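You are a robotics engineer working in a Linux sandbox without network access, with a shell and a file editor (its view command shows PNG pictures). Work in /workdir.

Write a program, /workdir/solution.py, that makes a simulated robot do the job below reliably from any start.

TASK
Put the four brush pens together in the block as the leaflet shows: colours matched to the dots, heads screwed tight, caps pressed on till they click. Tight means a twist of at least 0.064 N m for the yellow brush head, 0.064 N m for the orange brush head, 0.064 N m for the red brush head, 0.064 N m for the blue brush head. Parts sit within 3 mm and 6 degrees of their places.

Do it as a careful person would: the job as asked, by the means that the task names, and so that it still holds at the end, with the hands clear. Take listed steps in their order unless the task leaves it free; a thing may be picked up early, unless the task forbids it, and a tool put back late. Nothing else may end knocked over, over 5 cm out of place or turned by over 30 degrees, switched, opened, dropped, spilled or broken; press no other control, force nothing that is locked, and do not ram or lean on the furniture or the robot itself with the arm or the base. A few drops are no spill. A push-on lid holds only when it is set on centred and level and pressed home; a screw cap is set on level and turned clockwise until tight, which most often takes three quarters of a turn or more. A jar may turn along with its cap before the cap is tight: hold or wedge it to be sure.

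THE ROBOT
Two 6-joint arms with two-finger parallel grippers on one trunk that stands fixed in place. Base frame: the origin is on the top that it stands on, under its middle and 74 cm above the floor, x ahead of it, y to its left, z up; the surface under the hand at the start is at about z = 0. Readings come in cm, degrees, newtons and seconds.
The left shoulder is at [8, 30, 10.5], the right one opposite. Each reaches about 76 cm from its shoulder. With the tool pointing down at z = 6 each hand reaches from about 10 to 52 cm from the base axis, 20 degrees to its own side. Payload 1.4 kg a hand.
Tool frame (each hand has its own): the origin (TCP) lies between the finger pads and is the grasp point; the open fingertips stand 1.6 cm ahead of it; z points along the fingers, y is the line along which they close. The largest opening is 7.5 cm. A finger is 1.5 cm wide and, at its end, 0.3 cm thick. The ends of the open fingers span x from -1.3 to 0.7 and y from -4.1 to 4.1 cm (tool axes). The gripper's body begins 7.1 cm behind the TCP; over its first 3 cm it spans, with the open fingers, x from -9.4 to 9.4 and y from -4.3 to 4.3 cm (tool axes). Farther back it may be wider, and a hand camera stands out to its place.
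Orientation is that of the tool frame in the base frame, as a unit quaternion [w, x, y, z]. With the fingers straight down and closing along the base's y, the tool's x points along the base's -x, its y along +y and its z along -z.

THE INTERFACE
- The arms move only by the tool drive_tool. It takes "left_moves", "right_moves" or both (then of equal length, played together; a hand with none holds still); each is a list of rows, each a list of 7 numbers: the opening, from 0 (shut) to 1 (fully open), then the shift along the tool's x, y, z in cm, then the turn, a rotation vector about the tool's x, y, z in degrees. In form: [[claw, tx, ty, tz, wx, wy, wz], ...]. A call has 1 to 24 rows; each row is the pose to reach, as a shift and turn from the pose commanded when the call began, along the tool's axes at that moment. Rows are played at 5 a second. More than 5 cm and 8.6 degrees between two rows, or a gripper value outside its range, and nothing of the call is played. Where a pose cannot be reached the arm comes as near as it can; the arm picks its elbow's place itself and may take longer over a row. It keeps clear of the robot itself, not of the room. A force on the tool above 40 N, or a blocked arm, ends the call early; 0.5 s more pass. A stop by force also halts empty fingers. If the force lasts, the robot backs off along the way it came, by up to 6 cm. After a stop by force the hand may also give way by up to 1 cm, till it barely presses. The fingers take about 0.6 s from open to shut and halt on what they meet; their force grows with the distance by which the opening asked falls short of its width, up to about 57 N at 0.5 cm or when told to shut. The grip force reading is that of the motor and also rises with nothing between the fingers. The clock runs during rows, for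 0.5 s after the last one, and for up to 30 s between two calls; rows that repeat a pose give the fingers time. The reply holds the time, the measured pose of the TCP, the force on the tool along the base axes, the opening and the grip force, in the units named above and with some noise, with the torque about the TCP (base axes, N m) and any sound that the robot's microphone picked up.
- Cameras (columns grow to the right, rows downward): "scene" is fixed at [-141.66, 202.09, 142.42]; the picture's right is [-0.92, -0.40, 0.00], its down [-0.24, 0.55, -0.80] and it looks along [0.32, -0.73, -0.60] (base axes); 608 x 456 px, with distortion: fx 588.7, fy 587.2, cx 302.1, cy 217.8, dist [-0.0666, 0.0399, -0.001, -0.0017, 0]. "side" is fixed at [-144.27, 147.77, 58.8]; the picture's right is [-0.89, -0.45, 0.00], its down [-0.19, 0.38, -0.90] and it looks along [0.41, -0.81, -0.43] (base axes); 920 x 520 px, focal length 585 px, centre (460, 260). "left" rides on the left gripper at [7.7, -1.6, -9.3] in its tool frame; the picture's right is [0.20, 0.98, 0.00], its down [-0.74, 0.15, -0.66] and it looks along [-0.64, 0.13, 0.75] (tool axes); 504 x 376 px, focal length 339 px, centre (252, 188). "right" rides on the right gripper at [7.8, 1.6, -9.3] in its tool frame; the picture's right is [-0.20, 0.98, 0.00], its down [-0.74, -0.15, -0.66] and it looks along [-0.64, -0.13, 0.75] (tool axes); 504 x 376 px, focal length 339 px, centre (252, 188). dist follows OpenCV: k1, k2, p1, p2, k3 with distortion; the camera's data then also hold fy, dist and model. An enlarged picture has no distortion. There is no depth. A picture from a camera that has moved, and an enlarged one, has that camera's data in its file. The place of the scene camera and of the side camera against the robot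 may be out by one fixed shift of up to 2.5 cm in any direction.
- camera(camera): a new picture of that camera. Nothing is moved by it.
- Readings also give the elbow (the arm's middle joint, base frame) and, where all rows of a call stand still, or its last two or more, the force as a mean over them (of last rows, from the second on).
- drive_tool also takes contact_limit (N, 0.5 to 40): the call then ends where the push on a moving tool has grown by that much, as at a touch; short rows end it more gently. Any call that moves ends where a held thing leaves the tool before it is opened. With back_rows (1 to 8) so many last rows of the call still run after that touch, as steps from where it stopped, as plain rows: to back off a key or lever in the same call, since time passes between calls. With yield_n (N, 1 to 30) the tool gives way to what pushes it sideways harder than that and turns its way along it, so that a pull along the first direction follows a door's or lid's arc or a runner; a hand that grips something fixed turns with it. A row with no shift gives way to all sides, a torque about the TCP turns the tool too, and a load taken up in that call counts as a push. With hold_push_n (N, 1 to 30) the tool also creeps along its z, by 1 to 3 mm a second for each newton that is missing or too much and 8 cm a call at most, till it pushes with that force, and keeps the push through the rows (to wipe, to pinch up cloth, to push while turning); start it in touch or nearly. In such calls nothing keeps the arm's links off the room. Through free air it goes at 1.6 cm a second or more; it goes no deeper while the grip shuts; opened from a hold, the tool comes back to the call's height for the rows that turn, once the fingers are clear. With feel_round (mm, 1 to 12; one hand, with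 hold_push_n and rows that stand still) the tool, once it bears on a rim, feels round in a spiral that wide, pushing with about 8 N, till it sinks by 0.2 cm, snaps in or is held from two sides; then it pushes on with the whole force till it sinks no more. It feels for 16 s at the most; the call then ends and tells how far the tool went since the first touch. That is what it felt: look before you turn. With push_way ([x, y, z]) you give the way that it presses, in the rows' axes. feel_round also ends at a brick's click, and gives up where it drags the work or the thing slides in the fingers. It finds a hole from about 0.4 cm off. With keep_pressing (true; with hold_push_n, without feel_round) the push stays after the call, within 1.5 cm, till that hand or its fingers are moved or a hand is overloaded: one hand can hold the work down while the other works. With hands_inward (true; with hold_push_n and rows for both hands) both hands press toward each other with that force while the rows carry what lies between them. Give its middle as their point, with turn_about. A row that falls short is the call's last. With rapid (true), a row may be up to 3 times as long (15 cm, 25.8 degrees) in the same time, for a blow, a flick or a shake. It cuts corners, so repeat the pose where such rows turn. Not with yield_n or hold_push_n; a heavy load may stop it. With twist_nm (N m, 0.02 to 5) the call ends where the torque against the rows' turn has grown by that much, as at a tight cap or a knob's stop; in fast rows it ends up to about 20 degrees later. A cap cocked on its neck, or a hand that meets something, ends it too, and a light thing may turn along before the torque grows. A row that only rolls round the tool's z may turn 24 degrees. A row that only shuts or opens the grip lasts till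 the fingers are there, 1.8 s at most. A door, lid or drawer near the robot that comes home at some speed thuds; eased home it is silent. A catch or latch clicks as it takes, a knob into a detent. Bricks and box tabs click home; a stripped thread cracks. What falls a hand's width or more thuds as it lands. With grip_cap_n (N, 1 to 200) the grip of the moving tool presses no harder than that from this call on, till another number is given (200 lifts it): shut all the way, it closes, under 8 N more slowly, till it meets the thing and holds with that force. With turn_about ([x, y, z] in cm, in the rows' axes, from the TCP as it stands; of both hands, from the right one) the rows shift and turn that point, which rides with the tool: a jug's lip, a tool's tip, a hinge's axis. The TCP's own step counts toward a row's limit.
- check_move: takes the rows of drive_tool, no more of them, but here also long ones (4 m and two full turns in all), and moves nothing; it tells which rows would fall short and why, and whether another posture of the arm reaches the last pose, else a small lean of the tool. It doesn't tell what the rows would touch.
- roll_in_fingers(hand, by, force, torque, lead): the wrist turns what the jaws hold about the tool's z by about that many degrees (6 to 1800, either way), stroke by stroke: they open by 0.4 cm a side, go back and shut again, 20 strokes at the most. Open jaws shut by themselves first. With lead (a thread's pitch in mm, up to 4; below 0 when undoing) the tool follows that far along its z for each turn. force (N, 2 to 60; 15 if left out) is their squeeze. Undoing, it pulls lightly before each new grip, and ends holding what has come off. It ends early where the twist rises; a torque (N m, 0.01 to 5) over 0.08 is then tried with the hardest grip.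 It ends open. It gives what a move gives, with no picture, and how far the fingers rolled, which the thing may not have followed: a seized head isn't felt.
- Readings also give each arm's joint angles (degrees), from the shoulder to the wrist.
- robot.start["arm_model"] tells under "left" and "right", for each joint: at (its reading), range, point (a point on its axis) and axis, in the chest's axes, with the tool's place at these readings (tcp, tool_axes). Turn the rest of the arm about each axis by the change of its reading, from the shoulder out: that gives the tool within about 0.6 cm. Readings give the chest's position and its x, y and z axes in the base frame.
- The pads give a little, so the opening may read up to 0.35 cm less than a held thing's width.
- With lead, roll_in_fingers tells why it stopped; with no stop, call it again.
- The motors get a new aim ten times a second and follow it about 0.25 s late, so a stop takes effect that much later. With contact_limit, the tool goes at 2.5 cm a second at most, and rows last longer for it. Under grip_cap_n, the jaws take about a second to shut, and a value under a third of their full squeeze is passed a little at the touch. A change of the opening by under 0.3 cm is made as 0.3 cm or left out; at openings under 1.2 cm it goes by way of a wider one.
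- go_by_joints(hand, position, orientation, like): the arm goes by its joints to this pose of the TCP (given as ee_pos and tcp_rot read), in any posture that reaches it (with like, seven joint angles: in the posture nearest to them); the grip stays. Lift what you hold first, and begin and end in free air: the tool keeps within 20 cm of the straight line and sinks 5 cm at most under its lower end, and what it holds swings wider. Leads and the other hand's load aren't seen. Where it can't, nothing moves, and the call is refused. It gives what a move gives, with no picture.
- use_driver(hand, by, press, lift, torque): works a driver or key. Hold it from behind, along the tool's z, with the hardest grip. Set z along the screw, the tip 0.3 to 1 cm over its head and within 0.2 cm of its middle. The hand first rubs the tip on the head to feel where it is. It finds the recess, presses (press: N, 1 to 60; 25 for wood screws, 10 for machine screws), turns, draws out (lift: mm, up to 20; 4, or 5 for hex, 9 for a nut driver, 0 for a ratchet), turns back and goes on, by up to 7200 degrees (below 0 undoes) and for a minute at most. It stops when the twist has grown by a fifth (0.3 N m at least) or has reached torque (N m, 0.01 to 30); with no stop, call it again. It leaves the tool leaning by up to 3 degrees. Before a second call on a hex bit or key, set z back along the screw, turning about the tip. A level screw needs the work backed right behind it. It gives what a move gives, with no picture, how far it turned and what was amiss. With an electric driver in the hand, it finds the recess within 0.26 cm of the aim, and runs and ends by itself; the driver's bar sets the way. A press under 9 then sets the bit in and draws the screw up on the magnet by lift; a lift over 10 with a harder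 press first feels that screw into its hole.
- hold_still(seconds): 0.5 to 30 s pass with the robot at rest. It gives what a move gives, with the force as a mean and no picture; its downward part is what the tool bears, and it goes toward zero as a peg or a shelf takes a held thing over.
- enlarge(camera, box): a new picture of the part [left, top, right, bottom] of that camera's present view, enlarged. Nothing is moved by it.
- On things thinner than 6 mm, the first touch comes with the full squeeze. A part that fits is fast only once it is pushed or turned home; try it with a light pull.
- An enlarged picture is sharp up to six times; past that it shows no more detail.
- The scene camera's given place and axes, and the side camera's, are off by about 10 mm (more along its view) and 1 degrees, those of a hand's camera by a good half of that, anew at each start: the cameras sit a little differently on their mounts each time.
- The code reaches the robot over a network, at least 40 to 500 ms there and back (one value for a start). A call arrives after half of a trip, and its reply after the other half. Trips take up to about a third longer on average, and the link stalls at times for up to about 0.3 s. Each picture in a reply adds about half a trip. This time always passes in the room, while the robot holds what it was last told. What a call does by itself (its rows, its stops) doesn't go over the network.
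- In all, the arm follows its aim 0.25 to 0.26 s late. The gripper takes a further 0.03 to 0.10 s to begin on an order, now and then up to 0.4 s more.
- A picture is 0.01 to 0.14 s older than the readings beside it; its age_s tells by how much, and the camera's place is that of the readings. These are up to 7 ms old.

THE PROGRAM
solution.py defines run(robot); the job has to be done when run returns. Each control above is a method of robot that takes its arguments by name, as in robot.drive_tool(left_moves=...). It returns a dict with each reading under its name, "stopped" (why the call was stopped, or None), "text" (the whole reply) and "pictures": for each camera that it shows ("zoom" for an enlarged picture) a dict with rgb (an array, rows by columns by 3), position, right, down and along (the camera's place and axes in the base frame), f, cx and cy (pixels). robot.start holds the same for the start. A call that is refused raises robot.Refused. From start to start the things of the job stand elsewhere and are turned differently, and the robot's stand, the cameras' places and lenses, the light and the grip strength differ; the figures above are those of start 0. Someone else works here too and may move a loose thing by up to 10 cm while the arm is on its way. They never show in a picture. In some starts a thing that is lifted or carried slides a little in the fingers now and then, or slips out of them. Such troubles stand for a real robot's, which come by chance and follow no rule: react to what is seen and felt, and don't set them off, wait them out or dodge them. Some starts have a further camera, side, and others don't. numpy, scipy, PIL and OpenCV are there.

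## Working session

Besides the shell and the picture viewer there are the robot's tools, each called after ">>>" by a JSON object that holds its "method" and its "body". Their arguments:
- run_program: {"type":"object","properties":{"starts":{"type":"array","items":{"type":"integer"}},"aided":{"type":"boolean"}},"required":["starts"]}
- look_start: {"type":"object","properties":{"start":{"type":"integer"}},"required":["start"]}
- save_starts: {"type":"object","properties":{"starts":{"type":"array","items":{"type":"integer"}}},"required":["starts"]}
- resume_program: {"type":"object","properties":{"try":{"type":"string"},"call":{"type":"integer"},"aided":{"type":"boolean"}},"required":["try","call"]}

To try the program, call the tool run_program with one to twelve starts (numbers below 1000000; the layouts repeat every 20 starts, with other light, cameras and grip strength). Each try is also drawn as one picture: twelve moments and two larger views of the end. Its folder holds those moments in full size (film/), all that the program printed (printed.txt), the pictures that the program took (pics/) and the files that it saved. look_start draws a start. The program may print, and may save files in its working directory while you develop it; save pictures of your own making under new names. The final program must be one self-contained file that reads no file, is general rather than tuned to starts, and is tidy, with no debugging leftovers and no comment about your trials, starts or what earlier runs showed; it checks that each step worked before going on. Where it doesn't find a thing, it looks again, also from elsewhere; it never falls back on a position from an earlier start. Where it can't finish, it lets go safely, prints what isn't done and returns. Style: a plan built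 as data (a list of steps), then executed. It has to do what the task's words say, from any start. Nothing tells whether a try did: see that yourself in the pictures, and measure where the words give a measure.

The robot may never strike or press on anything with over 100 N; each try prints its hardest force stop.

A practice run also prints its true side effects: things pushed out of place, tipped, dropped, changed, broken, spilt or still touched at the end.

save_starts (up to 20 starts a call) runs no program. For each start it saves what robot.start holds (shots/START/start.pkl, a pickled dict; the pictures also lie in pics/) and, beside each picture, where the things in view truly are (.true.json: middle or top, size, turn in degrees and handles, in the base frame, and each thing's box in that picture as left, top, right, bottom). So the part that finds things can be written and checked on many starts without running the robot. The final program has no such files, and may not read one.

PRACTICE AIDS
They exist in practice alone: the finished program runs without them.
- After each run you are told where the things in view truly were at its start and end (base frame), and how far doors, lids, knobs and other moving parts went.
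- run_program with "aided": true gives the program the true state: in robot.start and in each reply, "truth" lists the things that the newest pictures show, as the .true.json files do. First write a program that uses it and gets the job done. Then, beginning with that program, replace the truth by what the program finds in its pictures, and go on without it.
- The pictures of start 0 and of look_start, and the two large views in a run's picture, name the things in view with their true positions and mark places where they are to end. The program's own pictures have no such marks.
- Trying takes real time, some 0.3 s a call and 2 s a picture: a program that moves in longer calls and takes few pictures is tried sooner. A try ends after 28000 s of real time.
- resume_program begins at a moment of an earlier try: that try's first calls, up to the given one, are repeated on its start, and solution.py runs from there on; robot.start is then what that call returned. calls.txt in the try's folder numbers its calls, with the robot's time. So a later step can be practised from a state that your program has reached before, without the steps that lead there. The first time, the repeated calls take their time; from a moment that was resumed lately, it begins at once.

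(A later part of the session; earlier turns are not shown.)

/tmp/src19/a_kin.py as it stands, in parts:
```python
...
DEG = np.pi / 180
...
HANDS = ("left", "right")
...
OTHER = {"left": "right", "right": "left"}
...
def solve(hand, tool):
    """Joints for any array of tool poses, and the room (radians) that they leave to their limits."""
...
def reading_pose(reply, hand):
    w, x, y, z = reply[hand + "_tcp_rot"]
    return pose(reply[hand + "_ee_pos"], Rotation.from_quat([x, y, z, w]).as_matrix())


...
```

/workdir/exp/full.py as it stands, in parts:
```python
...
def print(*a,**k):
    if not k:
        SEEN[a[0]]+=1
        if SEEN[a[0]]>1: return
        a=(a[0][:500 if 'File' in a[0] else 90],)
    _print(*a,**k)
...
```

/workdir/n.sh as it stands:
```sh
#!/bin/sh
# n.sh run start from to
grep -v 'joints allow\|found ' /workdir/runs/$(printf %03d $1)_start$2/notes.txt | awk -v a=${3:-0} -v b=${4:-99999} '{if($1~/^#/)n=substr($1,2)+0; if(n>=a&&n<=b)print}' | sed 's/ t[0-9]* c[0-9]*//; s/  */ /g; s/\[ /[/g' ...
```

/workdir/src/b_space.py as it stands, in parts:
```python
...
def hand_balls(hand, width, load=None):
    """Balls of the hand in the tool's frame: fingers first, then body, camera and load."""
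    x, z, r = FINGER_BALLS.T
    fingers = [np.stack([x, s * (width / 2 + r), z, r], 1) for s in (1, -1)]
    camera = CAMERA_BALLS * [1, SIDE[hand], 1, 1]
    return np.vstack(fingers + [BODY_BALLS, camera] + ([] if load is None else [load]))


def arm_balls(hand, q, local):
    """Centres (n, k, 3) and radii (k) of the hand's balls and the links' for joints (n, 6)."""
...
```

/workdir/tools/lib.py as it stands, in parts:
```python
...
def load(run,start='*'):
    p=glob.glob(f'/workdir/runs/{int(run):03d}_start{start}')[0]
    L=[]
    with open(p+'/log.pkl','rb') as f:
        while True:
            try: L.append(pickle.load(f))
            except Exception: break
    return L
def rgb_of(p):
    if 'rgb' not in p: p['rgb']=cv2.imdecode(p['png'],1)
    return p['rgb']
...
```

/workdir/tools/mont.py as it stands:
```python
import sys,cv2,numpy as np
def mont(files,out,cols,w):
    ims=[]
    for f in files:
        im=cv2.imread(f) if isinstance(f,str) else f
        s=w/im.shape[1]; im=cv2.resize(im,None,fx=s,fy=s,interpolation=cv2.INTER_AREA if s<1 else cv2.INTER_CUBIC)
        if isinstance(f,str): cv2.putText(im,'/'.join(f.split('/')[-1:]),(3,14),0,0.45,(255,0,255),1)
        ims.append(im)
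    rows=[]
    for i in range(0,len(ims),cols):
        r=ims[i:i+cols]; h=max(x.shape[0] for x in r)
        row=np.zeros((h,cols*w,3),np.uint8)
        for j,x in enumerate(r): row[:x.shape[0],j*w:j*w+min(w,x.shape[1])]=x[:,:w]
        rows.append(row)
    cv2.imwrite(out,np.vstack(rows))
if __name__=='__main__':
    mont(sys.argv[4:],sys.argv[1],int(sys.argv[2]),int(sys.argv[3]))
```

```bash
cd /workdir && ./n.sh 21 70 820 850; echo; ./n.sh 21 70 268 292; cd tools; python3 - <<E
from lib import *
np.set_printoptions(precision=1,suppress=True,linewidth=200)
def show(L,a,b):
    for i in range(a,b):
        n,k,r=L[i]
        for h in HANDS:
            if h+'_moves' in k or k.get('hand')==h:
                q=solve(h,reading_pose(r,h))[0]; o=OTHER[h]
                c,rr=arm_balls(h,q[None],hand_balls(h,7.5)); c2,r2=arm_balls(o,solve(o,reading_pose(r,o))[0][None],hand_balls(o,7.5))
                D=np.linalg.norm(c[0][:,None]-c2[0],axis=-1)-rr[:,None]-r2
                print(i,n,h,len(k.get(h+'_moves',[])),np.array(r[h+'_ee_pos']),q/DEG,r[h+'_wrist_force'],r[h+'_grip_width'],round(D.min(),1),[int(x) for x in np.unravel_index(D.argmin(),D.shape)],np.array(k.get(h+'_moves',[[0]])[-1][1:]))
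L=load(21,64); show(L,188,195); cv2.imwrite('/tmp/m.png',rgb_of(L[190][2]['pictures']['left'])[:,:,::-1]); print()
L=load(21,70); show(L,274,282); print(); show(L,823,836)
E
```

```text
#821 twist [0.3 0.38 0.24 0.31 0.14 0.16 0.34 0.39] [0.09 -0.04 -0.17] [2.2 3.5 1.4] 2.02
#822 stroke 3.44 0.25 2
#828 twist [0.35 0.37 0.22 0.27 0.16 0.18 0.35 0.39] [-0.19 0.07 0.09] [0.6 2.6 5.7] 2.03
#829 TEXT drive_tool right hand out of reach, approached as far as the arm can: row 1 (row 1: the arm can't take that pose from this posture; short by 0.0 cm and 3.0 degrees)
#829 stroke 3.56 0.25 3
#836 pen red barrel 0.73 41 [-0.01 0.01 -0.01 0.01 -0.03 -0.02]
#838 placed red head err[-0.05 -0.04 0.02] tilt0 0.65 273 [0.04 0.03 0.72]
#838 STATE
#838 STEP orange head None
#842 inspect try orange head 1.00 203
#842 sureness 0.00
#842 inspect orange head err[-0.04 -0.03 0.04] tilt90 dir1.00 1.00 203
#842 plan orange head 0.91 [('left', 0.72)]
#849 grip orange head 2.09 [0.55 0.76 1.39] [-0.12 -0.06 -0.09] 60.00

#274 pen yellow barrel 0.87 122 [-0. 0.01 -0.01 0.01 -0.14 0. ]
#276 placed yellow cartridge err[-0.07 -0.04 0.05] tilt0 0.87 80 [0.01 0.06 0.09]
#276 STATE
#276 STEP orange cartridge None
#276 plan orange cartridge 1.00 [('right', 0.95)]
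#277 TEXT drive_tool right hand out of reach, approached as far as the arm can: row 10 (row 10: the arm would meet the other arm; short by 2.4 cm and 4.0 degrees)
#277 TROUBLE the right arm was stopped on its way: right hand out of reach, approached as far as the arm can: row 10 (row 10: the arm would meet the other arm; short by 2.4 cm and 4.0 degrees)
#283 poor look right 0.69 91 0.69 90
#283 block? 0.69 91 0.00 0 0.79 [-0. 0. 0. 0. 0. -0.]
#283 inspect try orange cartridge 0.80 140
#283 sureness 4.00
#283 inspect orange cartridge err[-0.13 -0.05 -0.02] tilt0 0.80 140
#283 plan orange cartridge 0.99 [('right', 0.91)]
#291 grip orange cartridge 1.06 [-0.17 -0.27 -0.11] [0.04 -0.05 0.05] 30.00
188 drive_tool right 18 [ 25. -38.  21.] [-23.3 -23.8 104.3  74.7   1.3   3.1] [0.5, 0.4, -1.4] 7.51 42.1 [85, 72] [ 11.2  -9.7 -36.9  72.4 -37.4  17.4]
189 drive_tool left 16 [ 39.3 -16.3  13.4] [-52.9  38.8  58.9  38.5  -6.1  -5.4] [-2.4, 3.7, -1.2] 2.74 14.2 [55, 23] [ -5.9 -33.9   2.7  38.3 -14.4  47.4]
191 drive_tool left 2 [ 39.4 -16.4  12.9] [-52.9  39.1  59.6  37.8  -6.4  -5.6] [-2.3, 2.9, -1.2] 2.74 14.3 [55, 23] [ 0.5 -0.   0.3  0.1  0.3  0.1]
192 drive_tool left 2 [ 39.2 -16.3  11.6] [-53.   38.9  62.5  35.6  -6.3  -5.6] [2.2, -3.1, 0.7] 2.74 14.6 [55, 22] [ 0.5  0.   0.5 -0.2 -0.1 -0.2]
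193 drive_tool left 2 [ 39.5 -16.5  13.7] [-52.8  39.1  57.9  38.8  -6.5  -5.7] [-2.1, 2.4, -1.5] 2.74 14.1 [55, 23] [-0.6  0.  -1.1  0.1  1.  -0.1]
194 drive_tool right 19 [ 39.5 -23.1  14.7] [-15.5  27.6  92.5  85.1  52.9 -61.5] [-0.9, 0.9, -1.2] 7.51 2.3 [28, 35] [ -5.6  19.3   9.2 -19.9  72.9  72.8]

277 drive_tool right 24 [30.9 -3.2 19.7] [ 48.9 -18.9 120.9  21.2  -9.3 -20.6] [-0.3, -0.8, -0.1] 2.81 0.8 [27, 77] [ -4.9 -36.1 -15.4  42.1  16.8   9.7]
278 go_by_joints right 0 [30.9 -3.2 19.7] [ 49.  -19.  120.9  21.2  -9.3 -20.5] [0.1, 1.0, -0.3] 2.81 0.8 [27, 77] []
279 drive_tool right 12 [ 38.3 -27.3  14.5] [ 0.9 11.2 87.1 71.1  5.8 -7.1] [-1.7, 0.2, -1.1] 2.81 25.5 [72, 77] [  3.1 -25.   -4.8  22.9  40.   26.7]
280 drive_tool right 3 [ 38.3 -27.3  14.5] [ 0.9 11.3 86.9 71.3  5.9 -7.1] [-2.2, -0.3, -0.9] 7.46 25.5 [72, 77] [0. 0. 0. 0. 0. 0.]

823 drive_tool right 6 [30.4  3.1 12.5] [ 51.3  36.2  56.   81.8  -1.8 -30.4] [-1.2, -0.9, -0.6] 3.62 22.1 [77, 54] [  0.2   0.6   0.   -5.   -0.1 -41.3]
824 drive_tool right 3 [30.4  3.1 12.5] [ 51.2  36.1  56.1  81.6  -1.7 -30. ] [-1.8, -0.7, 0.6] 2.03 22.1 [77, 54] [0. 0. 0. 0. 0. 0.]
825 drive_tool right 3 [30.5  2.9 12.5] [ 50.5  35.4  57.2  81.7  -2.3 -37.7] [1.3, 1.9, 5.5] 2.06 22.8 [77, 54] [-0.1 -0.5  0.   1.8 -0.4 11.5]
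826 drive_tool right 3 [30.3  2.9 12.5] [ 50.   34.9  58.1  82.5  -2.7 -47.9] [-0.9, 0.2, 1.6] 2.09 23.3 [77, 54] [ 0.2 -0.1 -0.   1.2  0.4  9.9]
827 drive_tool right 3 [30.2  2.9 12.5] [ 49.7  33.9  59.8  82.8  -2.9 -58. ] [1.3, 2.7, 5.5] 2.05 23.8 [77, 53] [ 0.1 -0.1 -0.   1.2  0.3  9.9]
828 drive_tool right 3 [30.   3.  12.5] [ 49.5  32.7  61.7  82.6  -3.  -66.6] [0.6, 2.6, 5.7] 2.03 22.7 [72, 72] [ 0.   0.  -0.   0.9  0.  10. ]
829 drive_tool right 3 [29.9  3.1 12.6] [ 49.5  32.7  61.7  82.5  -2.6 -66.1] [1.8, 0.9, 0.8] 3.62 22.6 [72, 72] [0. 0. 0. 0. 0. 0.]
830 drive_tool right 1 [30.2  2.7 12.7] [ 49.   32.8  61.2  83.2  -2.7 -65.9] [0.0, -0.5, -1.0] 3.62 22.9 [72, 72] [ 0.1 -0.1 -0.5  0.5  0.2  0. ]
831 drive_tool left 17 [27.3 15.1 17.1] [-16.9 -31.4 127.5  44.1 -37.7 -35.9] [-0.2, 0.2, 0.8] 7.5 4.1 [47, 72] [  6.3 -22.5   1.1  55.1 -23.   68.6]
833 go_by_joints right 0 [30.2  2.8 12.8] [ 49.   32.9  60.8  83.5  -2.7 -66. ] [-1.4, -1.3, -0.5] 3.62 4.0 [72, 47] []
834 drive_tool right 16 [28.   4.  19.5] [ 59.8  25.6  56.3  83.6 -18.5 -55.4] [-0.7, -2.5, -1.1] 3.62 3.3 [24, 55] [  1.9   0.6  -6.8  -4.  -19.4 -19.5]
835 drive_tool right 3 [28.   4.  19.5] [ 59.9  25.5  56.5  83.5 -18.8 -55.4] [-0.3, -2.5, -1.1] 7.5 3.3 [24, 55] [0. 0. 0. 0. 0. 0.]
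```

View /tmp/m.png

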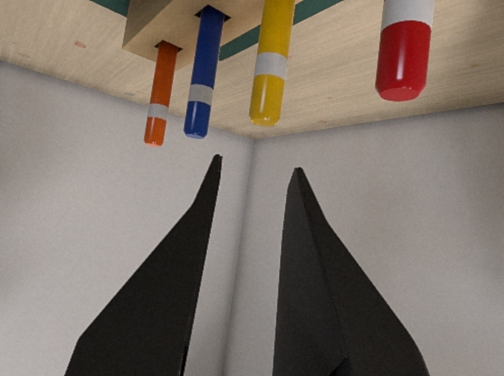

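```bash
cd /workdir && ./final.sh >/dev/null; python -m pyflakes solution.py; cp solution.py final22.bak; diff final19.bak solution.py; grep -n -i -E "note\(|truth|pickle|open\(|debug" solution.py; awk 'length>120' solution.py | wc -l
```

```text
173c173
< LINK_RADII = (4.0, 3.6, 4.0, 3.6, 3.6, 3.8, 4.2, 5.5, 4.8)
---
> LINK_RADII, UPPER_ARM_RADIUS = (4.0, 3.6, 4.0, 3.6, 3.6, 3.8, 4.2, 5.5, 4.8), 3.3
197a198,206
> def fold_gap(hand, q):
>     """The free distance between the hand's camera and its own upper arm, for joints (n, 6)."""
>     shoulder, elbow, _, _, tool = links(hand, q)
>     x, y, z, radius = CAMERA_BALLS[0]
>     camera, along = (tool @ (x, y * SIDE[hand], z, 1))[:, :3] - shoulder, unit(elbow - shoulder)
>     nearest = along * (camera * along).sum(1, keepdims=True).clip(0, UPPER_ARM)
>     return np.linalg.norm(camera - nearest, axis=1) - radius - UPPER_ARM_RADIUS
> 
> 
949c958,961
<         """Sends poses, as they are to be read, as rows. Returns the last reply."""
---
>         """Sends poses, as they are to be read, as rows. Returns the last reply.
> 
>         A row that falls short, or an arm that leans on something, counts as a stop.
>         """
963,964c975,980
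<             self.clicks += any(line.startswith("heard") and ("snap" in line or "click" in line)
<                                for line in reply["text"].lower().splitlines())
---
>             lines = reply["text"].lower().splitlines()
>             self.clicks += any(line.startswith("heard") and ("snap" in line or "click" in line) for line in lines)
>             hindered = [line for line in lines if self.hand in line and ("out of reach" in line or "leant on" in line)]
>             if hindered:
>                 self.shunned.append(self.q)
>                 reply = {**reply, "stopped": reply["stopped"] or hindered[0]}
1258a1275
>         gap = np.minimum(gap, fold_gap(arm.hand, q))
1560a1578
>         body = np.minimum(np.minimum(below, beside)[:, N_FINGER:].min(1), fold_gap(arm.hand, q))
1562,1563c1580
<                           (below[:, :N_FINGER].min(1) - 0.12) / 0.08,
<                           (np.minimum(below, beside)[:, N_FINGER:].min(1) - 0.3) / 1.7], -1, 1)
---
>                           (below[:, :N_FINGER].min(1) - 0.12) / 0.08, (body - 0.3) / 1.7], -1, 1)
1844c1861
<                 raise Trouble(f"the fingers met something on their way to the {part.name}")
---
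>                 raise Trouble(f"the fingers did not get to the {part.name}: {stopped or 'they met something'}")
2200,2201c2217,2219
<         if arm.trace(leg, turn=55.0 if len(leg) > 2 else 40.0)["stopped"]:
<             raise Trouble(f"the {arm.hand} arm was stopped while it turned")
---
>         stopped = arm.trace(leg, turn=55.0 if len(leg) > 2 else 40.0)["stopped"]
>         if stopped:
>             raise Trouble(f"the {arm.hand} arm was stopped while it turned: {stopped}")
2328c2346
<     if attempt(cell, lambda: get_ready(cell), 2):
---
>     if attempt(cell, lambda: get_ready(cell), 3):
0
python3.13: No module named pyflakes
```

>>> {"method": "run_program", "body": {"starts": [200,201,205,207,208,209,212,213,215,216,217,218]}}

```text
start 200: the program ran to its end; ended at 2379 s after 1347 calls; force stops 0; side effects: none; picture: runs/022_start200/film.png
truly, at the start (base frame, cm): yellow pen barrel middle [36.9, 28.2, 5.6], turned -85.0 degrees; yellow ink cartridge middle [41.7, -27.2, 5.9], turned -85.0 degrees; orange pen barrel middle [37.8, 17.8, 5.6], turned -85.0 degrees; orange ink cartridge middle [42.6, -37.6, 5.9], turned -85.0 degrees; red pen barrel middle [36.4, 33.4, 5.6], turned -85.0 degrees; red ink cartridge middle [41.2, -22.0, 5.9], turned -85.0 degrees; blue pen barrel middle [37.3, 23.0, 5.6], turned -85.0 degrees; blue ink cartridge middle [42.1, -32.4, 5.9], turned -85.0 degrees; yellow brush head middle [31.6, 19.6, 1.9], turned -14.0 degrees; orange brush head middle [31.0, 24.0, 1.9], turned 86.0 degrees; orange brush cap middle [25.1, -28.7, 1.9], turned 86.0 degrees; red brush head middle [20.4, -7.2, 1.9], turned 129.0 degrees; red brush cap middle [37.7, 7.7, 1.9], turned -34.0 degrees; blue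 brush head middle [27.6, 29.2, 1.9], turned -126.0 degrees; blue brush cap middle [21.3, -36.9, 1.9], turned 65.0 degrees; pen block middle [31.5, -2.8, 2.9], turned -85.0 degrees
truly, at the end (base frame, cm): yellow pen barrel middle [31.4, 5.6, 6.4], turned -175.0 degrees; yellow ink cartridge middle [31.4, 5.6, 7.3], turned -11.0 degrees; orange pen barrel middle [31.9, 0.1, 6.4], turned -175.0 degrees; orange ink cartridge middle [31.9, 0.1, 7.3], turned 4.0 degrees; red pen barrel middle [32.4, -5.5, 6.4], turned -175.0 degrees; red ink cartridge middle [32.4, -5.5, 7.3], turned -87.0 degrees; blue pen barrel middle [32.8, -11.1, 6.4], turned -175.0 degrees; blue ink cartridge middle [32.8, -11.1, 7.3], turned -69.0 degrees; yellow brush head middle [31.4, 5.6, 13.0], turned 50.0 degrees; orange brush head middle [31.9, 0.1, 13.0], turned 5.0 degrees; orange brush cap middle [31.9, 0.1, 14.8], turned 125.0 degrees; red brush head middle [32.4, -5.5, 13.0], turned 94.0 degrees; red brush cap middle [32.4, -5.5, 14.8], turned 125.0 degrees; blue brush head middle [32.8, -11.1, 13.0], turned 95.0 degrees; blue brush cap middle [32.8, -11.1, 14.8], turned 125.0 degrees; fox picture middle [24.7, 43.3, -13.2], turned -85.0 degrees
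Setback: the yellow cap is no longer where it was
Barrels: yellow home, orange home, red home, blue home
Cartridges: yellow home, orange home, red home, blue home
Heads: yellow tight at 0.18 N m, orange tight at 0.17 N m, red tight at 0.15 N m, blue tight at 0.17 N m
Caps: yellow clicked, orange clicked, red clicked, blue clicked
All four pens are put together.

start 201: the program ran to its end; ended at 2196 s after 1316 calls; force stops 0; side effects: none; picture: runs/022_start201/film.png
truly, at the start (base frame, cm): yellow pen barrel middle [46.1, 29.6, 5.6], turned -94.0 degrees; yellow ink cartridge middle [42.5, -25.9, 5.9], turned -94.0 degrees; orange pen barrel middle [45.4, 19.2, 5.6], turned -94.0 degrees; orange ink cartridge middle [41.8, -36.3, 5.9], turned -94.0 degrees; red pen barrel middle [46.4, 34.8, 5.6], turned -94.0 degrees; red ink cartridge middle [42.8, -20.7, 5.9], turned -94.0 degrees; blue pen barrel middle [45.7, 24.4, 5.6], turned -94.0 degrees; blue ink cartridge middle [42.1, -31.1, 5.9], turned -94.0 degrees; yellow brush head middle [39.8, 30.4, 1.9], turned 151.0 degrees; yellow brush cap middle [21.9, -28.7, 1.9], turned 156.0 degrees; orange brush head middle [25.9, 19.9, 1.9], turned 24.0 degrees; red brush head middle [38.8, 36.5, 1.9], turned 157.0 degrees; red brush cap middle [22.2, -0.9, 1.9], turned -9.0 degrees; blue brush cap middle [23.4, -37.1, 1.9], turned -123.0 degrees; pen block middle [36.1, -0.2, 2.9], turned -94.0 degrees; fox picture middle [36.4, 46.4, -13.2], turned -94.0 degrees
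truly, at the end (base frame, cm): yellow pen barrel middle [37.3, 8.1, 6.4], turned -94.0 degrees; yellow ink cartridge middle [37.3, 8.1, 7.3], turned -36.0 degrees; orange pen barrel middle [36.9, 2.5, 6.4], turned -94.0 degrees; orange ink cartridge middle [36.9, 2.5, 7.3], turned -20.0 degrees; red pen barrel middle [36.5, -3.1, 6.4], turned 176.0 degrees; red ink cartridge middle [36.5, -3.1, 7.3], turned -33.0 degrees; blue pen barrel middle [36.2, -8.6, 6.4], turned 176.0 degrees; blue ink cartridge middle [36.2, -8.6, 7.3], turned -79.0 degrees; yellow brush head middle [37.3, 8.1, 13.0], turned 41.0 degrees; yellow brush cap middle [37.3, 8.1, 14.8], turned 116.0 degrees; orange brush head middle [36.9, 2.5, 13.0], turned 71.0 degrees; orange brush cap middle [36.9, 2.5, 14.8], turned 101.0 degrees; red brush head middle [36.5, -3.1, 13.0], turned 101.0 degrees; red brush cap middle [36.5, -3.1, 14.8], turned 76.0 degrees; blue brush head middle [36.2, -8.6, 13.0], turned 131.0 degrees; blue brush cap middle [36.2, -8.6, 14.8], turned -177.0 degrees
truly, parts that move: brown mailer right front ear turns from 90 (shut) to 0 (open) degrees: -0 at the start, -0 to -0 on the way, -0 at the end; brown mailer right outer wall turns from 90 (shut) to 0 (open) degrees: -0 at the start, -0 to -0 on the way, -0 at the end; brown mailer right inner wall turns from 90 (shut) to 0 (open) degrees: 0 at the start, 0 to 0 on the way, 0 at the end
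Barrels: yellow home, orange home, red home, blue home
Cartridges: yellow home, orange home, red home, blue home
Heads: yellow tight at 0.23 N m, orange tight at 0.19 N m, red tight at 0.22 N m, blue tight at 0.22 N m
Caps: yellow clicked, orange clicked, red clicked, blue clicked
All four pens are put together.

start 205: the program ran to its end; ended at 2261 s after 1400 calls; force stops 0; side effects: none; picture: runs/022_start205/film.png
truly, at the start (base frame, cm): yellow pen barrel middle [45.6, 42.0, 5.6], turned -95.0 degrees; yellow ink cartridge middle [40.5, -13.4, 5.9], turned -95.0 degrees; orange pen barrel middle [44.7, 31.6, 5.6], turned -95.0 degrees; orange ink cartridge middle [39.5, -23.7, 5.9], turned -95.0 degrees; red pen barrel middle [46.1, 47.2, 5.6], turned -95.0 degrees; red ink cartridge middle [41.0, -8.2, 5.9], turned -95.0 degrees; blue pen barrel middle [45.2, 36.8, 5.6], turned -95.0 degrees; blue ink cartridge middle [40.0, -18.6, 5.9], turned -95.0 degrees; yellow brush head middle [42.0, 45.1, 1.9], turned 158.0 degrees; yellow brush cap middle [25.5, -23.1, 1.9], turned 164.0 degrees; orange brush head middle [45.2, 53.9, 1.2], turned 159.0 degrees; orange brush cap middle [23.0, -14.0, 1.9], turned -44.0 degrees; red brush head middle [22.3, 11.4, 1.9], turned 169.0 degrees; red brush cap middle [26.8, -3.2, 1.9], turned -78.0 degrees; blue brush head middle [49.2, 36.3, 1.9], turned 165.0 degrees; blue brush cap middle [19.6, -23.4, 1.9], turned -81.0 degrees
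truly, at the end (base frame, cm): yellow pen barrel middle [36.3, 20.8, 6.4], turned -96.0 degrees; yellow ink cartridge middle [36.3, 20.8, 7.3], turned -65.0 degrees; orange pen barrel middle [35.7, 15.2, 6.4], turned -95.0 degrees; orange ink cartridge middle [35.7, 15.2, 7.3], turned -33.0 degrees; red pen barrel middle [35.2, 9.6, 6.4], turned -95.0 degrees; blue pen barrel middle [34.6, 4.0, 6.4], turned -95.0 degrees; blue ink cartridge middle [34.7, 4.0, 7.3], turned -47.0 degrees; yellow brush head middle [36.3, 20.8, 13.0], turned 12.0 degrees; yellow brush cap middle [36.3, 20.8, 14.8], turned 10.0 degrees; orange brush head middle [35.7, 15.2, 13.0], turned -102.0 degrees; orange brush cap middle [35.7, 15.2, 14.8], turned 86.0 degrees; red brush head middle [35.2, 9.6, 13.0], turned 85.0 degrees; red brush cap middle [35.2, 9.6, 14.8], turned 51.0 degrees; blue brush head middle [34.6, 4.0, 13.0], turned 120.0 degrees; blue brush cap middle [34.6, 4.0, 14.8], turned 56.0 degrees; pen block middle [34.9, 12.5, 2.9], turned -95.0 degrees
Barrels: yellow home, orange home, red home, blue home
Cartridges: yellow home, orange home, red home, blue home
Heads: yellow tight at 0.18 N m, orange tight at 0.20 N m, red tight at 0.23 N m, blue tight at 0.16 N m
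Caps: yellow clicked, orange clicked, red clicked, blue clicked
All four pens are put together.

start 207: the program ran to its end; ended at 2578 s after 1470 calls; force stops 0; side effects: none; picture: runs/022_start207/film.png
truly, at the start (base frame, cm): yellow pen barrel middle [44.5, 42.0, 5.6], turned -94.0 degrees; yellow ink cartridge middle [40.2, -13.4, 5.9], turned -94.0 degrees; orange pen barrel middle [43.7, 31.6, 5.6], turned -94.0 degrees; orange ink cartridge middle [39.4, -23.8, 5.9], turned -94.0 degrees; red pen barrel middle [44.9, 47.2, 5.6], turned -94.0 degrees; blue pen barrel middle [44.1, 36.8, 5.6], turned -94.0 degrees; blue ink cartridge middle [39.8, -18.6, 5.9], turned -94.0 degrees; yellow brush head middle [34.3, 52.7, 1.9], turned 56.0 degrees; yellow brush cap middle [26.2, -21.4, 1.9], turned -67.0 degrees; orange brush head middle [44.6, 60.0, 1.0], turned 77.0 degrees; orange brush cap middle [23.7, -14.9, 1.9], turned -49.0 degrees; red brush head middle [50.9, 35.1, 1.9], turned 55.0 degrees; red brush cap middle [43.9, -11.7, 1.9], turned 154.0 degrees; blue brush head middle [31.7, 27.2, 1.9], turned 49.0 degrees; blue brush cap middle [20.8, -22.6, 1.9], turned 11.0 degrees; framing board middle [38.5, 42.1, -19.0], turned -94.0 degrees
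truly, at the end (base frame, cm): yellow pen barrel middle [35.4, 20.7, 6.4], turned -95.0 degrees; yellow ink cartridge middle [35.4, 20.7, 7.3], turned -62.0 degrees; orange pen barrel middle [35.0, 15.1, 6.4], turned -95.0 degrees; orange ink cartridge middle [35.0, 15.1, 7.3], turned -32.0 degrees; red pen barrel middle [34.5, 9.5, 6.4], turned -95.0 degrees; blue pen barrel middle [34.1, 3.9, 6.4], turned -95.0 degrees; blue ink cartridge middle [34.1, 3.9, 7.3], turned -32.0 degrees; yellow brush head middle [35.4, 20.7, 13.0], turned 85.0 degrees; yellow brush cap middle [35.4, 20.7, 14.8], turned 145.0 degrees; orange brush head middle [35.0, 15.1, 13.0], turned 86.0 degrees; orange brush cap middle [35.0, 15.1, 14.8], turned 86.0 degrees; red brush head middle [34.5, 9.5, 13.0], turned 87.0 degrees; red brush cap middle [34.5, 9.5, 14.8], turned 156.0 degrees; blue brush head middle [34.1, 3.9, 13.0], turned 175.0 degrees; blue brush cap middle [34.1, 3.9, 14.8], turned 141.0 degrees; pen block middle [34.2, 12.3, 2.9], turned -95.0 degrees
Setback: no hand can take the red cap where it is
Barrels: yellow home, orange home, red home, blue home
Cartridges: yellow home, orange home, red home, blue home
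Heads: yellow tight at 0.17 N m, orange tight at 0.16 N m, red tight at 0.17 N m, blue tight at 0.18 N m
Caps: yellow clicked, orange clicked, red clicked, blue clicked
All four pens are put together.

start 208: the program ran to its end; ended at 2135 s after 1334 calls; force stops 0; side effects: none; picture: runs/022_start208/film.png
truly, at the start (base frame, cm): yellow pen barrel middle [45.5, 21.9, 5.6], turned -92.0 degrees; yellow ink cartridge middle [43.1, -33.6, 5.9], turned -92.0 degrees; orange pen barrel middle [45.0, 11.5, 5.6], turned -92.0 degrees; orange ink cartridge middle [42.6, -44.0, 5.9], turned -92.0 degrees; red pen barrel middle [45.7, 27.1, 5.6], turned -92.0 degrees; red ink cartridge middle [43.3, -28.4, 5.9], turned -92.0 degrees; blue pen barrel middle [45.2, 16.7, 5.6], turned -92.0 degrees; blue ink cartridge middle [42.9, -38.8, 5.9], turned -92.0 degrees; yellow brush head middle [35.9, 25.5, 1.9], turned -31.0 degrees; orange brush head middle [27.3, -1.8, 1.9], turned 27.0 degrees; orange brush cap middle [21.3, -34.6, 1.9], turned 123.0 degrees; red brush head middle [30.8, 25.2, 1.9], turned -96.0 degrees; red brush cap middle [23.7, -24.9, 1.9], turned 57.0 degrees; blue brush head middle [49.2, 22.0, 1.9], turned -18.0 degrees; blue brush cap middle [24.1, -39.8, 1.9], turned -98.0 degrees; pen block middle [36.2, -8.1, 2.9], turned -92.0 degrees
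truly, at the end (base frame, cm): yellow pen barrel middle [37.1, 0.2, 6.4], turned -93.0 degrees; yellow ink cartridge middle [37.1, 0.2, 7.3], turned -18.0 degrees; orange pen barrel middle [36.9, -5.3, 6.4], turned -93.0 degrees; orange ink cartridge middle [36.9, -5.3, 7.3], turned -63.0 degrees; red pen barrel middle [36.6, -10.9, 6.4], turned 177.0 degrees; red ink cartridge middle [36.6, -10.9, 7.3], turned -75.0 degrees; blue pen barrel middle [36.4, -16.5, 6.4], turned 177.0 degrees; blue ink cartridge middle [36.4, -16.5, 7.3], turned -63.0 degrees; yellow brush head middle [37.1, 0.2, 13.0], turned 43.0 degrees; yellow brush cap middle [37.1, 0.2, 14.8], turned 117.0 degrees; orange brush head middle [36.9, -5.3, 13.0], turned 58.0 degrees; orange brush cap middle [36.9, -5.3, 14.8], turned 132.0 degrees; red brush head middle [36.6, -10.9, 13.0], turned 102.0 degrees; red brush cap middle [36.6, -10.9, 14.8], turned 117.0 degrees; blue brush head middle [36.4, -16.5, 13.0], turned 45.0 degrees; blue brush cap middle [36.4, -16.5, 14.8], turned 176.0 degrees
Setback: the right arm was stopped while it turned: stopped in row 14 (right hand): the held thing left the tool; the commanded pose is now the measured one
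Barrels: yellow home, orange home, red home, blue home
Cartridges: yellow home, orange home, red home, blue home
Heads: yellow tight at 0.21 N m, orange tight at 0.16 N m, red tight at 0.19 N m, blue tight at 0.19 N m
Caps: yellow clicked, orange clicked, red clicked, blue clicked
All four pens are put together.

start 209: the program ran to its end; ended at 2243 s after 1367 calls; force stops 0; side effects: none; picture: runs/022_start209/film.png
truly, at the start (base frame, cm): yellow pen barrel middle [45.4, 28.4, 5.6], turned -93.0 degrees; yellow ink cartridge middle [42.4, -27.2, 5.9], turned -93.0 degrees; orange pen barrel middle [44.8, 18.0, 5.6], turned -93.0 degrees; orange ink cartridge middle [41.8, -37.5, 5.9], turned -93.0 degrees; red pen barrel middle [45.6, 33.5, 5.6], turned -93.0 degrees; red ink cartridge middle [42.6, -22.0, 5.9], turned -93.0 degrees; blue pen barrel middle [45.1, 23.2, 5.6], turned -93.0 degrees; blue ink cartridge middle [42.1, -32.4, 5.9], turned -93.0 degrees; yellow brush head middle [49.6, 32.4, 1.9], turned 5.0 degrees; orange brush head middle [24.0, 30.6, 1.9], turned -178.0 degrees; red brush head middle [39.5, 39.1, 1.9], turned 78.0 degrees; red brush cap middle [24.4, -22.1, 1.9], turned -178.0 degrees; blue brush head middle [37.6, 13.8, 1.9], turned 89.0 degrees; blue brush cap middle [20.0, -34.0, 1.9], turned 127.0 degrees; fox picture middle [35.5, 45.0, -13.2], turned -93.0 degrees; pen block middle [35.7, -1.6, 2.9], turned -93.0 degrees
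truly, at the end (base frame, cm): yellow pen barrel middle [36.9, 6.8, 6.4], turned -94.0 degrees; yellow ink cartridge middle [36.9, 6.8, 7.3], turned -76.0 degrees; orange pen barrel middle [36.6, 1.2, 6.4], turned -93.0 degrees; orange ink cartridge middle [36.6, 1.2, 7.3], turned -60.0 degrees; red pen barrel middle [36.2, -4.4, 6.4], turned 177.0 degrees; red ink cartridge middle [36.2, -4.4, 7.3], turned -91.0 degrees; blue pen barrel middle [35.9, -10.0, 6.4], turned 177.0 degrees; blue ink cartridge middle [35.9, -10.0, 7.3], turned -76.0 degrees; yellow brush cap middle [36.9, 6.8, 14.8], turned 55.0 degrees; orange brush head middle [36.6, 1.2, 13.0], turned 86.0 degrees; orange brush cap middle [36.6, 1.2, 14.8], turned 57.0 degrees; red brush head middle [36.2, -4.4, 13.0], turned 68.0 degrees; red brush cap middle [36.2, -4.4, 14.8], turned 132.0 degrees; blue brush head middle [35.9, -10.0, 13.0], turned 87.0 degrees; blue brush cap middle [35.9, -10.0, 14.8], turned 109.0 degrees; fox picture middle [35.5, 45.0, -13.2], turned -93.0 degrees
truly, parts that move: brown mailer front wall turns from 90 (shut) to 0 (open) degrees: 0 at the start, 0 to 0 on the way, 0 at the end
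Barrels: yellow home, orange home, red home, blue home
Cartridges: yellow home, orange home, red home, blue home
Heads: yellow tight at 0.17 N m, orange tight at 0.19 N m, red tight at 0.18 N m, blue tight at 0.22 N m
Caps: yellow clicked, orange clicked, red clicked, blue clicked
All four pens are put together.

start 212: the program ran to its end; ended at 2120 s after 1319 calls; force stops 0; side effects: none; picture: runs/022_start212/film.png
truly, at the start (base frame, cm): yellow pen barrel middle [40.9, 26.2, 5.6], turned -89.0 degrees; yellow ink cartridge middle [41.5, -29.4, 5.9], turned -89.0 degrees; orange pen barrel middle [41.0, 15.8, 5.6], turned -89.0 degrees; orange ink cartridge middle [41.7, -39.8, 5.9], turned -89.0 degrees; red pen barrel middle [40.8, 31.4, 5.6], turned -89.0 degrees; red ink cartridge middle [41.5, -24.2, 5.9], turned -89.0 degrees; blue pen barrel middle [40.9, 21.0, 5.6], turned -89.0 degrees; blue ink cartridge middle [41.6, -34.6, 5.9], turned -89.0 degrees; yellow brush head middle [26.0, 5.1, 1.9], turned 11.0 degrees; yellow brush cap middle [30.4, -36.7, 1.9], turned -104.0 degrees; orange brush head middle [36.8, 18.7, 1.9], turned 153.0 degrees; orange brush cap middle [21.8, -38.5, 1.9], turned 6.0 degrees; red brush head middle [40.1, 6.4, 1.9], turned -159.0 degrees; red brush cap middle [26.5, -14.9, 1.9], turned 136.0 degrees; blue brush head middle [33.6, 35.8, 1.9], turned -92.0 degrees; blue brush cap middle [21.6, -42.3, 1.9], turned -65.0 degrees
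truly, at the end (base frame, cm): yellow pen barrel middle [33.7, 4.2, 6.4], turned -89.0 degrees; yellow ink cartridge middle [33.7, 4.2, 7.3], turned -12.0 degrees; orange pen barrel middle [33.8, -1.5, 6.4], turned -179.0 degrees; red pen barrel middle [33.9, -7.1, 6.4], turned -179.0 degrees; red ink cartridge middle [33.9, -7.1, 7.3], turned -86.0 degrees; blue pen barrel middle [33.9, -12.7, 6.4], turned -180.0 degrees; blue ink cartridge middle [33.9, -12.7, 7.3], turned -70.0 degrees; yellow brush head middle [33.7, 4.2, 13.0], turned 79.0 degrees; yellow brush cap middle [33.7, 4.2, 14.8], turned 74.0 degrees; orange brush head middle [33.8, -1.5, 13.0], turned 1.0 degrees; orange brush cap middle [33.8, -1.5, 14.8], turned 121.0 degrees; red brush head middle [33.9, -7.1, 13.0], turned 105.0 degrees; red brush cap middle [33.9, -7.1, 14.8], turned 118.0 degrees; blue brush head middle [33.9, -12.7, 13.0], turned 90.0 degrees; blue brush cap middle [33.9, -12.7, 14.8], turned 121.0 degrees; pen block middle [33.2, -4.3, 2.9], turned -89.0 degrees
Setback: the yellow head is not on its pen
Barrels: yellow home, orange home, red home, blue home
Cartridges: yellow home, orange home, red home, blue home
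Heads: yellow tight at 0.13 N m, orange tight at 0.14 N m, red tight at 0.12 N m, blue tight at 0.15 N m
Caps: yellow clicked, orange clicked, red clicked, blue clicked
All four pens are put together.

start 213: the program ran to its end; ended at 2596 s after 1368 calls; force stops 0; side effects: none; picture: runs/022_start213/film.png
truly, at the start (base frame, cm): yellow pen barrel middle [37.4, 31.4, 5.6], turned -85.0 degrees; yellow ink cartridge middle [42.3, -23.9, 5.9], turned -85.0 degrees; orange pen barrel middle [38.3, 21.1, 5.6], turned -85.0 degrees; orange ink cartridge middle [43.2, -34.3, 5.9], turned -85.0 degrees; red pen barrel middle [36.9, 36.6, 5.6], turned -85.0 degrees; red ink cartridge middle [41.8, -18.8, 5.9], turned -85.0 degrees; blue pen barrel middle [37.8, 26.3, 5.6], turned -85.0 degrees; blue ink cartridge middle [42.8, -29.1, 5.9], turned -85.0 degrees; yellow brush head middle [38.0, 7.4, 1.9], turned -148.0 degrees; yellow brush cap middle [26.3, -36.3, 1.9], turned 76.0 degrees; orange brush head middle [28.2, 26.0, 1.9], turned 154.0 degrees; orange brush cap middle [31.1, -36.9, 1.9], turned -98.0 degrees; red brush head middle [20.6, 0.0, 1.9], turned -57.0 degrees; blue brush head middle [15.9, 35.4, 1.9], turned 17.0 degrees; blue brush cap middle [24.5, -27.3, 1.9], turned 135.0 degrees; pen block middle [32.1, 0.4, 2.9], turned -85.0 degrees
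truly, at the end (base frame, cm): yellow pen barrel middle [32.0, 8.9, 6.4], turned -85.0 degrees; orange pen barrel middle [32.5, 3.3, 6.4], turned -175.0 degrees; orange ink cartridge middle [32.5, 3.3, 7.3], turned 5.0 degrees; red pen barrel middle [33.0, -2.3, 6.4], turned -175.0 degrees; blue pen barrel middle [33.5, -7.9, 6.4], turned -176.0 degrees; blue ink cartridge middle [33.5, -7.9, 7.3], turned -69.0 degrees; yellow brush head middle [32.0, 8.9, 13.0], turned 95.0 degrees; yellow brush cap middle [32.0, 8.9, 14.8], turned 124.0 degrees; orange brush head middle [32.5, 3.3, 13.0], turned 42.0 degrees; orange brush cap middle [32.5, 3.3, 14.8], turned -26.0 degrees; red brush head middle [33.0, -2.3, 13.0], turned 95.0 degrees; red brush cap middle [33.0, -2.3, 14.8], turned 122.0 degrees; blue brush head middle [33.5, -7.9, 13.0], turned 94.0 degrees; blue brush cap middle [33.5, -7.9, 14.8], turned 126.0 degrees; framing board middle [31.4, 30.5, -19.0], turned -85.0 degrees; pen block middle [32.1, 0.4, 2.9], turned -85.0 degrees
Barrels: yellow home, orange home, red home, blue home
Cartridges: yellow home, orange home, red home, blue home
Heads: yellow tight at 0.17 N m, orange tight at 0.21 N m, red tight at 0.16 N m, blue tight at 0.18 N m
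Caps: yellow clicked, orange clicked, red clicked, blue clicked
All four pens are put together.

start 215: the program ran to its end; ended at 2153 s after 1289 calls; force stops 0; side effects: none; picture: runs/022_start215/film.png
truly, at the start (base frame, cm): yellow pen barrel middle [46.2, 28.9, 5.6], turned -93.0 degrees; yellow ink cartridge middle [43.2, -26.7, 5.9], turned -93.0 degrees; orange pen barrel middle [45.6, 18.5, 5.6], turned -93.0 degrees; orange ink cartridge middle [42.7, -37.0, 5.9], turned -93.0 degrees; red pen barrel middle [46.4, 34.1, 5.6], turned -93.0 degrees; red ink cartridge middle [43.5, -21.5, 5.9], turned -93.0 degrees; blue pen barrel middle [45.9, 23.7, 5.6], turned -93.0 degrees; blue ink cartridge middle [43.0, -31.9, 5.9], turned -93.0 degrees; yellow brush head middle [32.4, 33.0, 1.9], turned 114.0 degrees; orange brush head middle [48.6, 39.3, 1.9], turned -122.0 degrees; orange brush cap middle [25.3, -38.1, 1.9], turned -14.0 degrees; red brush head middle [44.5, 44.2, 1.0], turned 63.0 degrees; red brush cap middle [33.1, -45.9, 1.0], turned 116.0 degrees; blue brush head middle [42.5, 33.0, 1.9], turned 154.0 degrees; pen block middle [36.6, -1.1, 2.9], turned -93.0 degrees; pen board middle [36.6, -1.1, 2.2], turned -93.0 degrees
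truly, at the end (base frame, cm): yellow pen barrel middle [37.7, 7.3, 6.4], turned -93.0 degrees; orange pen barrel middle [37.3, 1.7, 6.4], turned -93.0 degrees; red pen barrel middle [37.0, -3.9, 6.4], turned -93.0 degrees; red ink cartridge middle [37.0, -3.9, 7.3], turned -92.0 degrees; blue pen barrel middle [36.8, -9.5, 6.4], turned 177.0 degrees; yellow brush head middle [37.7, 7.3, 13.0], turned 42.0 degrees; yellow brush cap middle [37.7, 7.3, 14.8], turned 109.0 degrees; orange brush head middle [37.3, 1.7, 13.0], turned 91.0 degrees; orange brush cap middle [37.3, 1.7, 14.8], turned 131.0 degrees; red brush head middle [37.0, -3.9, 13.0], turned -42.0 degrees; red brush cap middle [37.0, -3.9, 14.8], turned -135.0 degrees; blue brush head middle [36.8, -9.5, 13.0], turned 15.0 degrees; blue brush cap middle [36.8, -9.5, 14.8], turned 98.0 degrees; grooved upright middle [41.6, 55.3, -12.6], turned -93.0 degrees; brown mailer right front ear middle [29.1, -35.7, -20.3], turned to -0.0 degrees (shut 90.0, open 0.0); pen block middle [36.6, -1.1, 2.9], turned -93.0 degrees
truly, parts that move: brown mailer left front ear turns from 90 (shut) to 0 (open) degrees: -0 at the start, -0 to -0 on the way, -0 at the end; brown mailer front wall turns from 90 (shut) to 0 (open) degrees: 0 at the start, 0 to 0 on the way, 0 at the end; brown mailer right front ear turns from 90 (shut) to 0 (open) degrees: -0 at the start, -0 to -0 on the way, -0 at the end
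Setback: the left arm was stopped while it turned: stopped in row 3 (left hand): the held thing left the tool; the commanded pose is now the measured one
Barrels: yellow home, orange home, red home, blue home
Cartridges: yellow home, orange home, red home, blue home
Heads: yellow tight at 0.23 N m, orange tight at 0.22 N m, red tight at 0.19 N m, blue tight at 0.21 N m
Caps: yellow clicked, orange clicked, red clicked, blue clicked
All four pens are put together.

start 216: the program ran to its end; ended at 2321 s after 1462 calls; force stops 0; side effects: none; picture: runs/022_start216/film.png
truly, at the start (base frame, cm): yellow pen barrel middle [44.2, 32.5, 5.6], turned -96.0 degrees; yellow ink cartridge middle [38.8, -22.8, 5.9], turned -96.0 degrees; orange pen barrel middle [43.2, 22.1, 5.6], turned -96.0 degrees; orange ink cartridge middle [37.8, -33.2, 5.9], turned -96.0 degrees; red pen barrel middle [44.7, 37.7, 5.6], turned -96.0 degrees; red ink cartridge middle [39.3, -17.7, 5.9], turned -96.0 degrees; blue pen barrel middle [43.7, 27.3, 5.6], turned -96.0 degrees; blue ink cartridge middle [38.3, -28.0, 5.9], turned -96.0 degrees; yellow brush head middle [30.3, 31.7, 1.9], turned 55.0 degrees; yellow brush cap middle [19.8, -24.5, 1.9], turned -165.0 degrees; orange brush head middle [41.6, 15.6, 1.9], turned -139.0 degrees; orange brush cap middle [23.7, -24.8, 1.9], turned -4.0 degrees; red brush head middle [26.4, 19.2, 1.9], turned -6.0 degrees; red brush cap middle [36.4, -14.8, 1.9], turned -17.0 degrees; blue brush head middle [26.0, 36.8, 1.9], turned 106.0 degrees; pen block middle [33.3, 3.0, 2.9], turned -96.0 degrees
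truly, at the end (base frame, cm): yellow pen barrel middle [34.7, 11.3, 6.4], turned -96.0 degrees; orange pen barrel middle [34.2, 5.8, 6.4], turned -96.0 degrees; red pen barrel middle [33.6, 0.2, 6.4], turned -96.0 degrees; red ink cartridge middle [33.7, 0.2, 7.3], turned -49.0 degrees; blue pen barrel middle [33.1, -5.4, 6.4], turned -96.0 degrees; yellow brush head middle [34.7, 11.3, 13.0], turned 39.0 degrees; yellow brush cap middle [34.7, 11.3, 14.8], turned 161.0 degrees; orange brush head middle [34.2, 5.8, 13.0], turned 18.0 degrees; orange brush cap middle [34.2, 5.8, 14.8], turned 115.0 degrees; red brush head middle [33.6, 0.2, 13.0], turned 84.0 degrees; red brush cap middle [33.6, 0.2, 14.8], turned -158.0 degrees; blue brush head middle [33.1, -5.4, 13.0], turned 70.0 degrees; blue brush cap middle [33.1, -5.4, 14.8], turned 128.0 degrees; pen block middle [33.3, 3.0, 2.9], turned -96.0 degrees; top rail middle [32.7, 33.2, -18.7], turned -96.0 degrees; brown mailer right front ear middle [24.3, -31.3, -20.3], turned to -0.0 degrees (shut 90.0, open 0.0)
truly, parts that move: brown mailer right front ear turns from 90 (shut) to 0 (open) degrees: -0 at the start, -0 to -0 on the way, -0 at the end; brown mailer front wall turns from 90 (shut) to 0 (open) degrees: 0 at the start, 0 to 0 on the way, 0 at the end; brown mailer left front ear turns from 90 (shut) to 0 (open) degrees: -0 at the start, -0 to -0 on the way, -0 at the end
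Setback: the blue head is not on its pen
Barrels: yellow home, orange home, red home, blue home
Cartridges: yellow home, orange home, red home, blue home
Heads: yellow tight at 0.22 N m, orange tight at 0.16 N m, red tight at 0.23 N m, blue tight at 0.18 N m
Caps: yellow clicked, orange clicked, red clicked, blue clicked
All four pens are put together.

start 217: the program ran to its end; ended at 2549 s after 1520 calls; force stops 0; side effects: none; picture: runs/022_start217/film.png
truly, at the start (base frame, cm): yellow pen barrel middle [42.7, 32.0, 5.6], turned -92.0 degrees; yellow ink cartridge middle [41.2, -23.6, 5.9], turned -92.0 degrees; orange pen barrel middle [42.5, 21.6, 5.6], turned -92.0 degrees; orange ink cartridge middle [40.9, -33.9, 5.9], turned -92.0 degrees; red pen barrel middle [42.9, 37.2, 5.6], turned -92.0 degrees; red ink cartridge middle [41.4, -18.4, 5.9], turned -92.0 degrees; blue pen barrel middle [42.6, 26.8, 5.6], turned -92.0 degrees; blue ink cartridge middle [41.1, -28.7, 5.9], turned -92.0 degrees; yellow brush head middle [22.4, 35.6, 1.9], turned 52.0 degrees; yellow brush cap middle [19.2, -34.5, 1.9], turned -13.0 degrees; orange brush head middle [24.7, 18.3, 1.9], turned 50.0 degrees; red brush head middle [37.1, 16.8, 1.9], turned 173.0 degrees; red brush cap middle [44.3, -34.1, 1.9], turned 179.0 degrees; blue brush head middle [30.8, 42.2, 1.9], turned -120.0 degrees; pen block middle [33.9, 1.9, 2.9], turned -92.0 degrees; pen board middle [33.9, 1.9, 2.2], turned -92.0 degrees
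truly, at the end (base frame, cm): yellow pen barrel middle [34.8, 10.2, 6.4], turned -92.0 degrees; yellow ink cartridge middle [34.8, 10.2, 7.3], turned -90.0 degrees; orange pen barrel middle [34.6, 4.6, 6.4], turned -92.0 degrees; orange ink cartridge middle [34.6, 4.6, 7.3], turned -15.0 degrees; red pen barrel middle [54.8, 20.6, 1.1], turned -124.0 degrees; red ink cartridge middle [41.4, -18.4, 5.9], turned -92.0 degrees; blue pen barrel middle [34.3, -6.5, 6.4], turned 178.0 degrees; blue ink cartridge middle [34.3, -6.5, 7.3], turned -73.0 degrees; yellow brush head middle [34.8, 10.2, 13.0], turned 88.0 degrees; yellow brush cap middle [34.8, 10.2, 14.8], turned 134.0 degrees; orange brush head middle [34.6, 4.6, 13.0], turned 84.0 degrees; orange brush cap middle [34.6, 4.6, 14.8], turned 132.0 degrees; red brush head middle [37.1, 16.8, 1.9], turned 173.0 degrees; blue brush head middle [34.3, -6.5, 13.0], turned 88.0 degrees; blue brush cap middle [34.3, -6.5, 14.8], turned 134.0 degrees; fox picture middle [32.4, 48.4, -13.2], turned -92.0 degrees
truly, parts that move: brown mailer left front ear turns from 90 (shut) to 0 (open) degrees: -0 at the start, -0 to -0 on the way, -0 at the end; brown mailer right front ear turns from 90 (shut) to 0 (open) degrees: -0 at the start, -0 to -0 on the way, -0 at the end; brown mailer front wall turns from 90 (shut) to 0 (open) degrees: 0 at the start, 0 to 0 on the way, 0 at the end
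Setback: the red barrel slipped out of the left hand
Setback: no hand can take the red barrel where it is
Setback: no hand can take the red barrel where it is
Setback: not found: red barrel
Setback: not found: red barrel
Setback: not found: red barrel
Setback: not found: red barrel
Setback: the orange barrel does not go in
Setback: not found: red barrel
Setback: not found: red barrel
Setback: not found: red barrel
Setback: not found: red barrel
Setback: not found: red barrel
Setback: not found: red barrel
Setback: not found: red barrel
Barrels: yellow home, orange home, red not done, blue home
Cartridges: yellow home, orange home, red not done, blue home
Heads: yellow tight at 0.14 N m, orange tight at 0.13 N m, red not done, blue tight at 0.14 N m
Caps: yellow clicked, orange clicked, red not done, blue clicked
Not done: red barrel, red cartridge, red head, red cap

start 218: the program ran to its end; ended at 2309 s after 1311 calls; force stops 0; side effects: none; picture: runs/022_start218/film.png
truly, at the start (base frame, cm): yellow pen barrel middle [42.1, 23.3, 5.6], turned -90.0 degrees; yellow ink cartridge middle [42.1, -32.3, 5.9], turned -90.0 degrees; orange pen barrel middle [42.1, 12.9, 5.6], turned -90.0 degrees; orange ink cartridge middle [42.1, -42.7, 5.9], turned -90.0 degrees; red pen barrel middle [42.1, 28.5, 5.6], turned -90.0 degrees; red ink cartridge middle [42.1, -27.1, 5.9], turned -90.0 degrees; blue pen barrel middle [42.1, 18.1, 5.6], turned -90.0 degrees; blue ink cartridge middle [42.1, -37.5, 5.9], turned -90.0 degrees; yellow brush head middle [47.9, 25.8, 1.9], turned 173.0 degrees; yellow brush cap middle [21.2, -35.5, 1.9], turned 23.0 degrees; orange brush head middle [26.1, 16.7, 1.9], turned 1.0 degrees; orange brush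 cap middle [30.1, -32.3, 2.8], turned -90.0 degrees; red brush head middle [47.9, 19.1, 1.9], turned -79.0 degrees; red brush cap middle [22.7, -31.5, 1.9], turned -95.0 degrees; blue brush head middle [25.0, 34.0, 1.9], turned 174.0 degrees; blue brush cap middle [27.4, -36.7, 1.9], turned 35.0 degrees
truly, at the end (base frame, cm): yellow pen barrel middle [34.7, 1.4, 6.4], turned 180.0 degrees; yellow ink cartridge middle [34.7, 1.4, 7.3], turned -17.0 degrees; orange pen barrel middle [34.7, -4.2, 6.4], turned 180.0 degrees; orange ink cartridge middle [34.7, -4.2, 7.3], turned -2.0 degrees; red pen barrel middle [34.7, -9.9, 6.4], turned 180.0 degrees; red ink cartridge middle [34.7, -9.9, 7.3], turned -70.0 degrees; blue pen barrel middle [34.7, -15.4, 6.4], turned 180.0 degrees; blue ink cartridge middle [34.7, -15.4, 7.3], turned -58.0 degrees; yellow brush head middle [34.7, 1.4, 13.0], turned 46.0 degrees; yellow brush cap middle [34.7, 1.4, 14.8], turned 124.0 degrees; orange brush head middle [34.7, -4.2, 13.0], turned -1.0 degrees; orange brush cap middle [34.7, -4.2, 14.8], turned -45.0 degrees; red brush head middle [34.7, -9.9, 13.0], turned 105.0 degrees; red brush cap middle [34.7, -9.9, 14.8], turned 61.0 degrees; blue brush head middle [34.7, -15.4, 13.0], turned 90.0 degrees; blue brush cap middle [34.7, -15.4, 14.8], turned 76.0 degrees
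Barrels: yellow home, orange home, red home, blue home
Cartridges: yellow home, orange home, red home, blue home
Heads: yellow tight at 0.18 N m, orange tight at 0.19 N m, red tight at 0.18 N m, blue tight at 0.17 N m
Caps: yellow clicked, orange clicked, red clicked, blue clicked
All four pens are put together.
```

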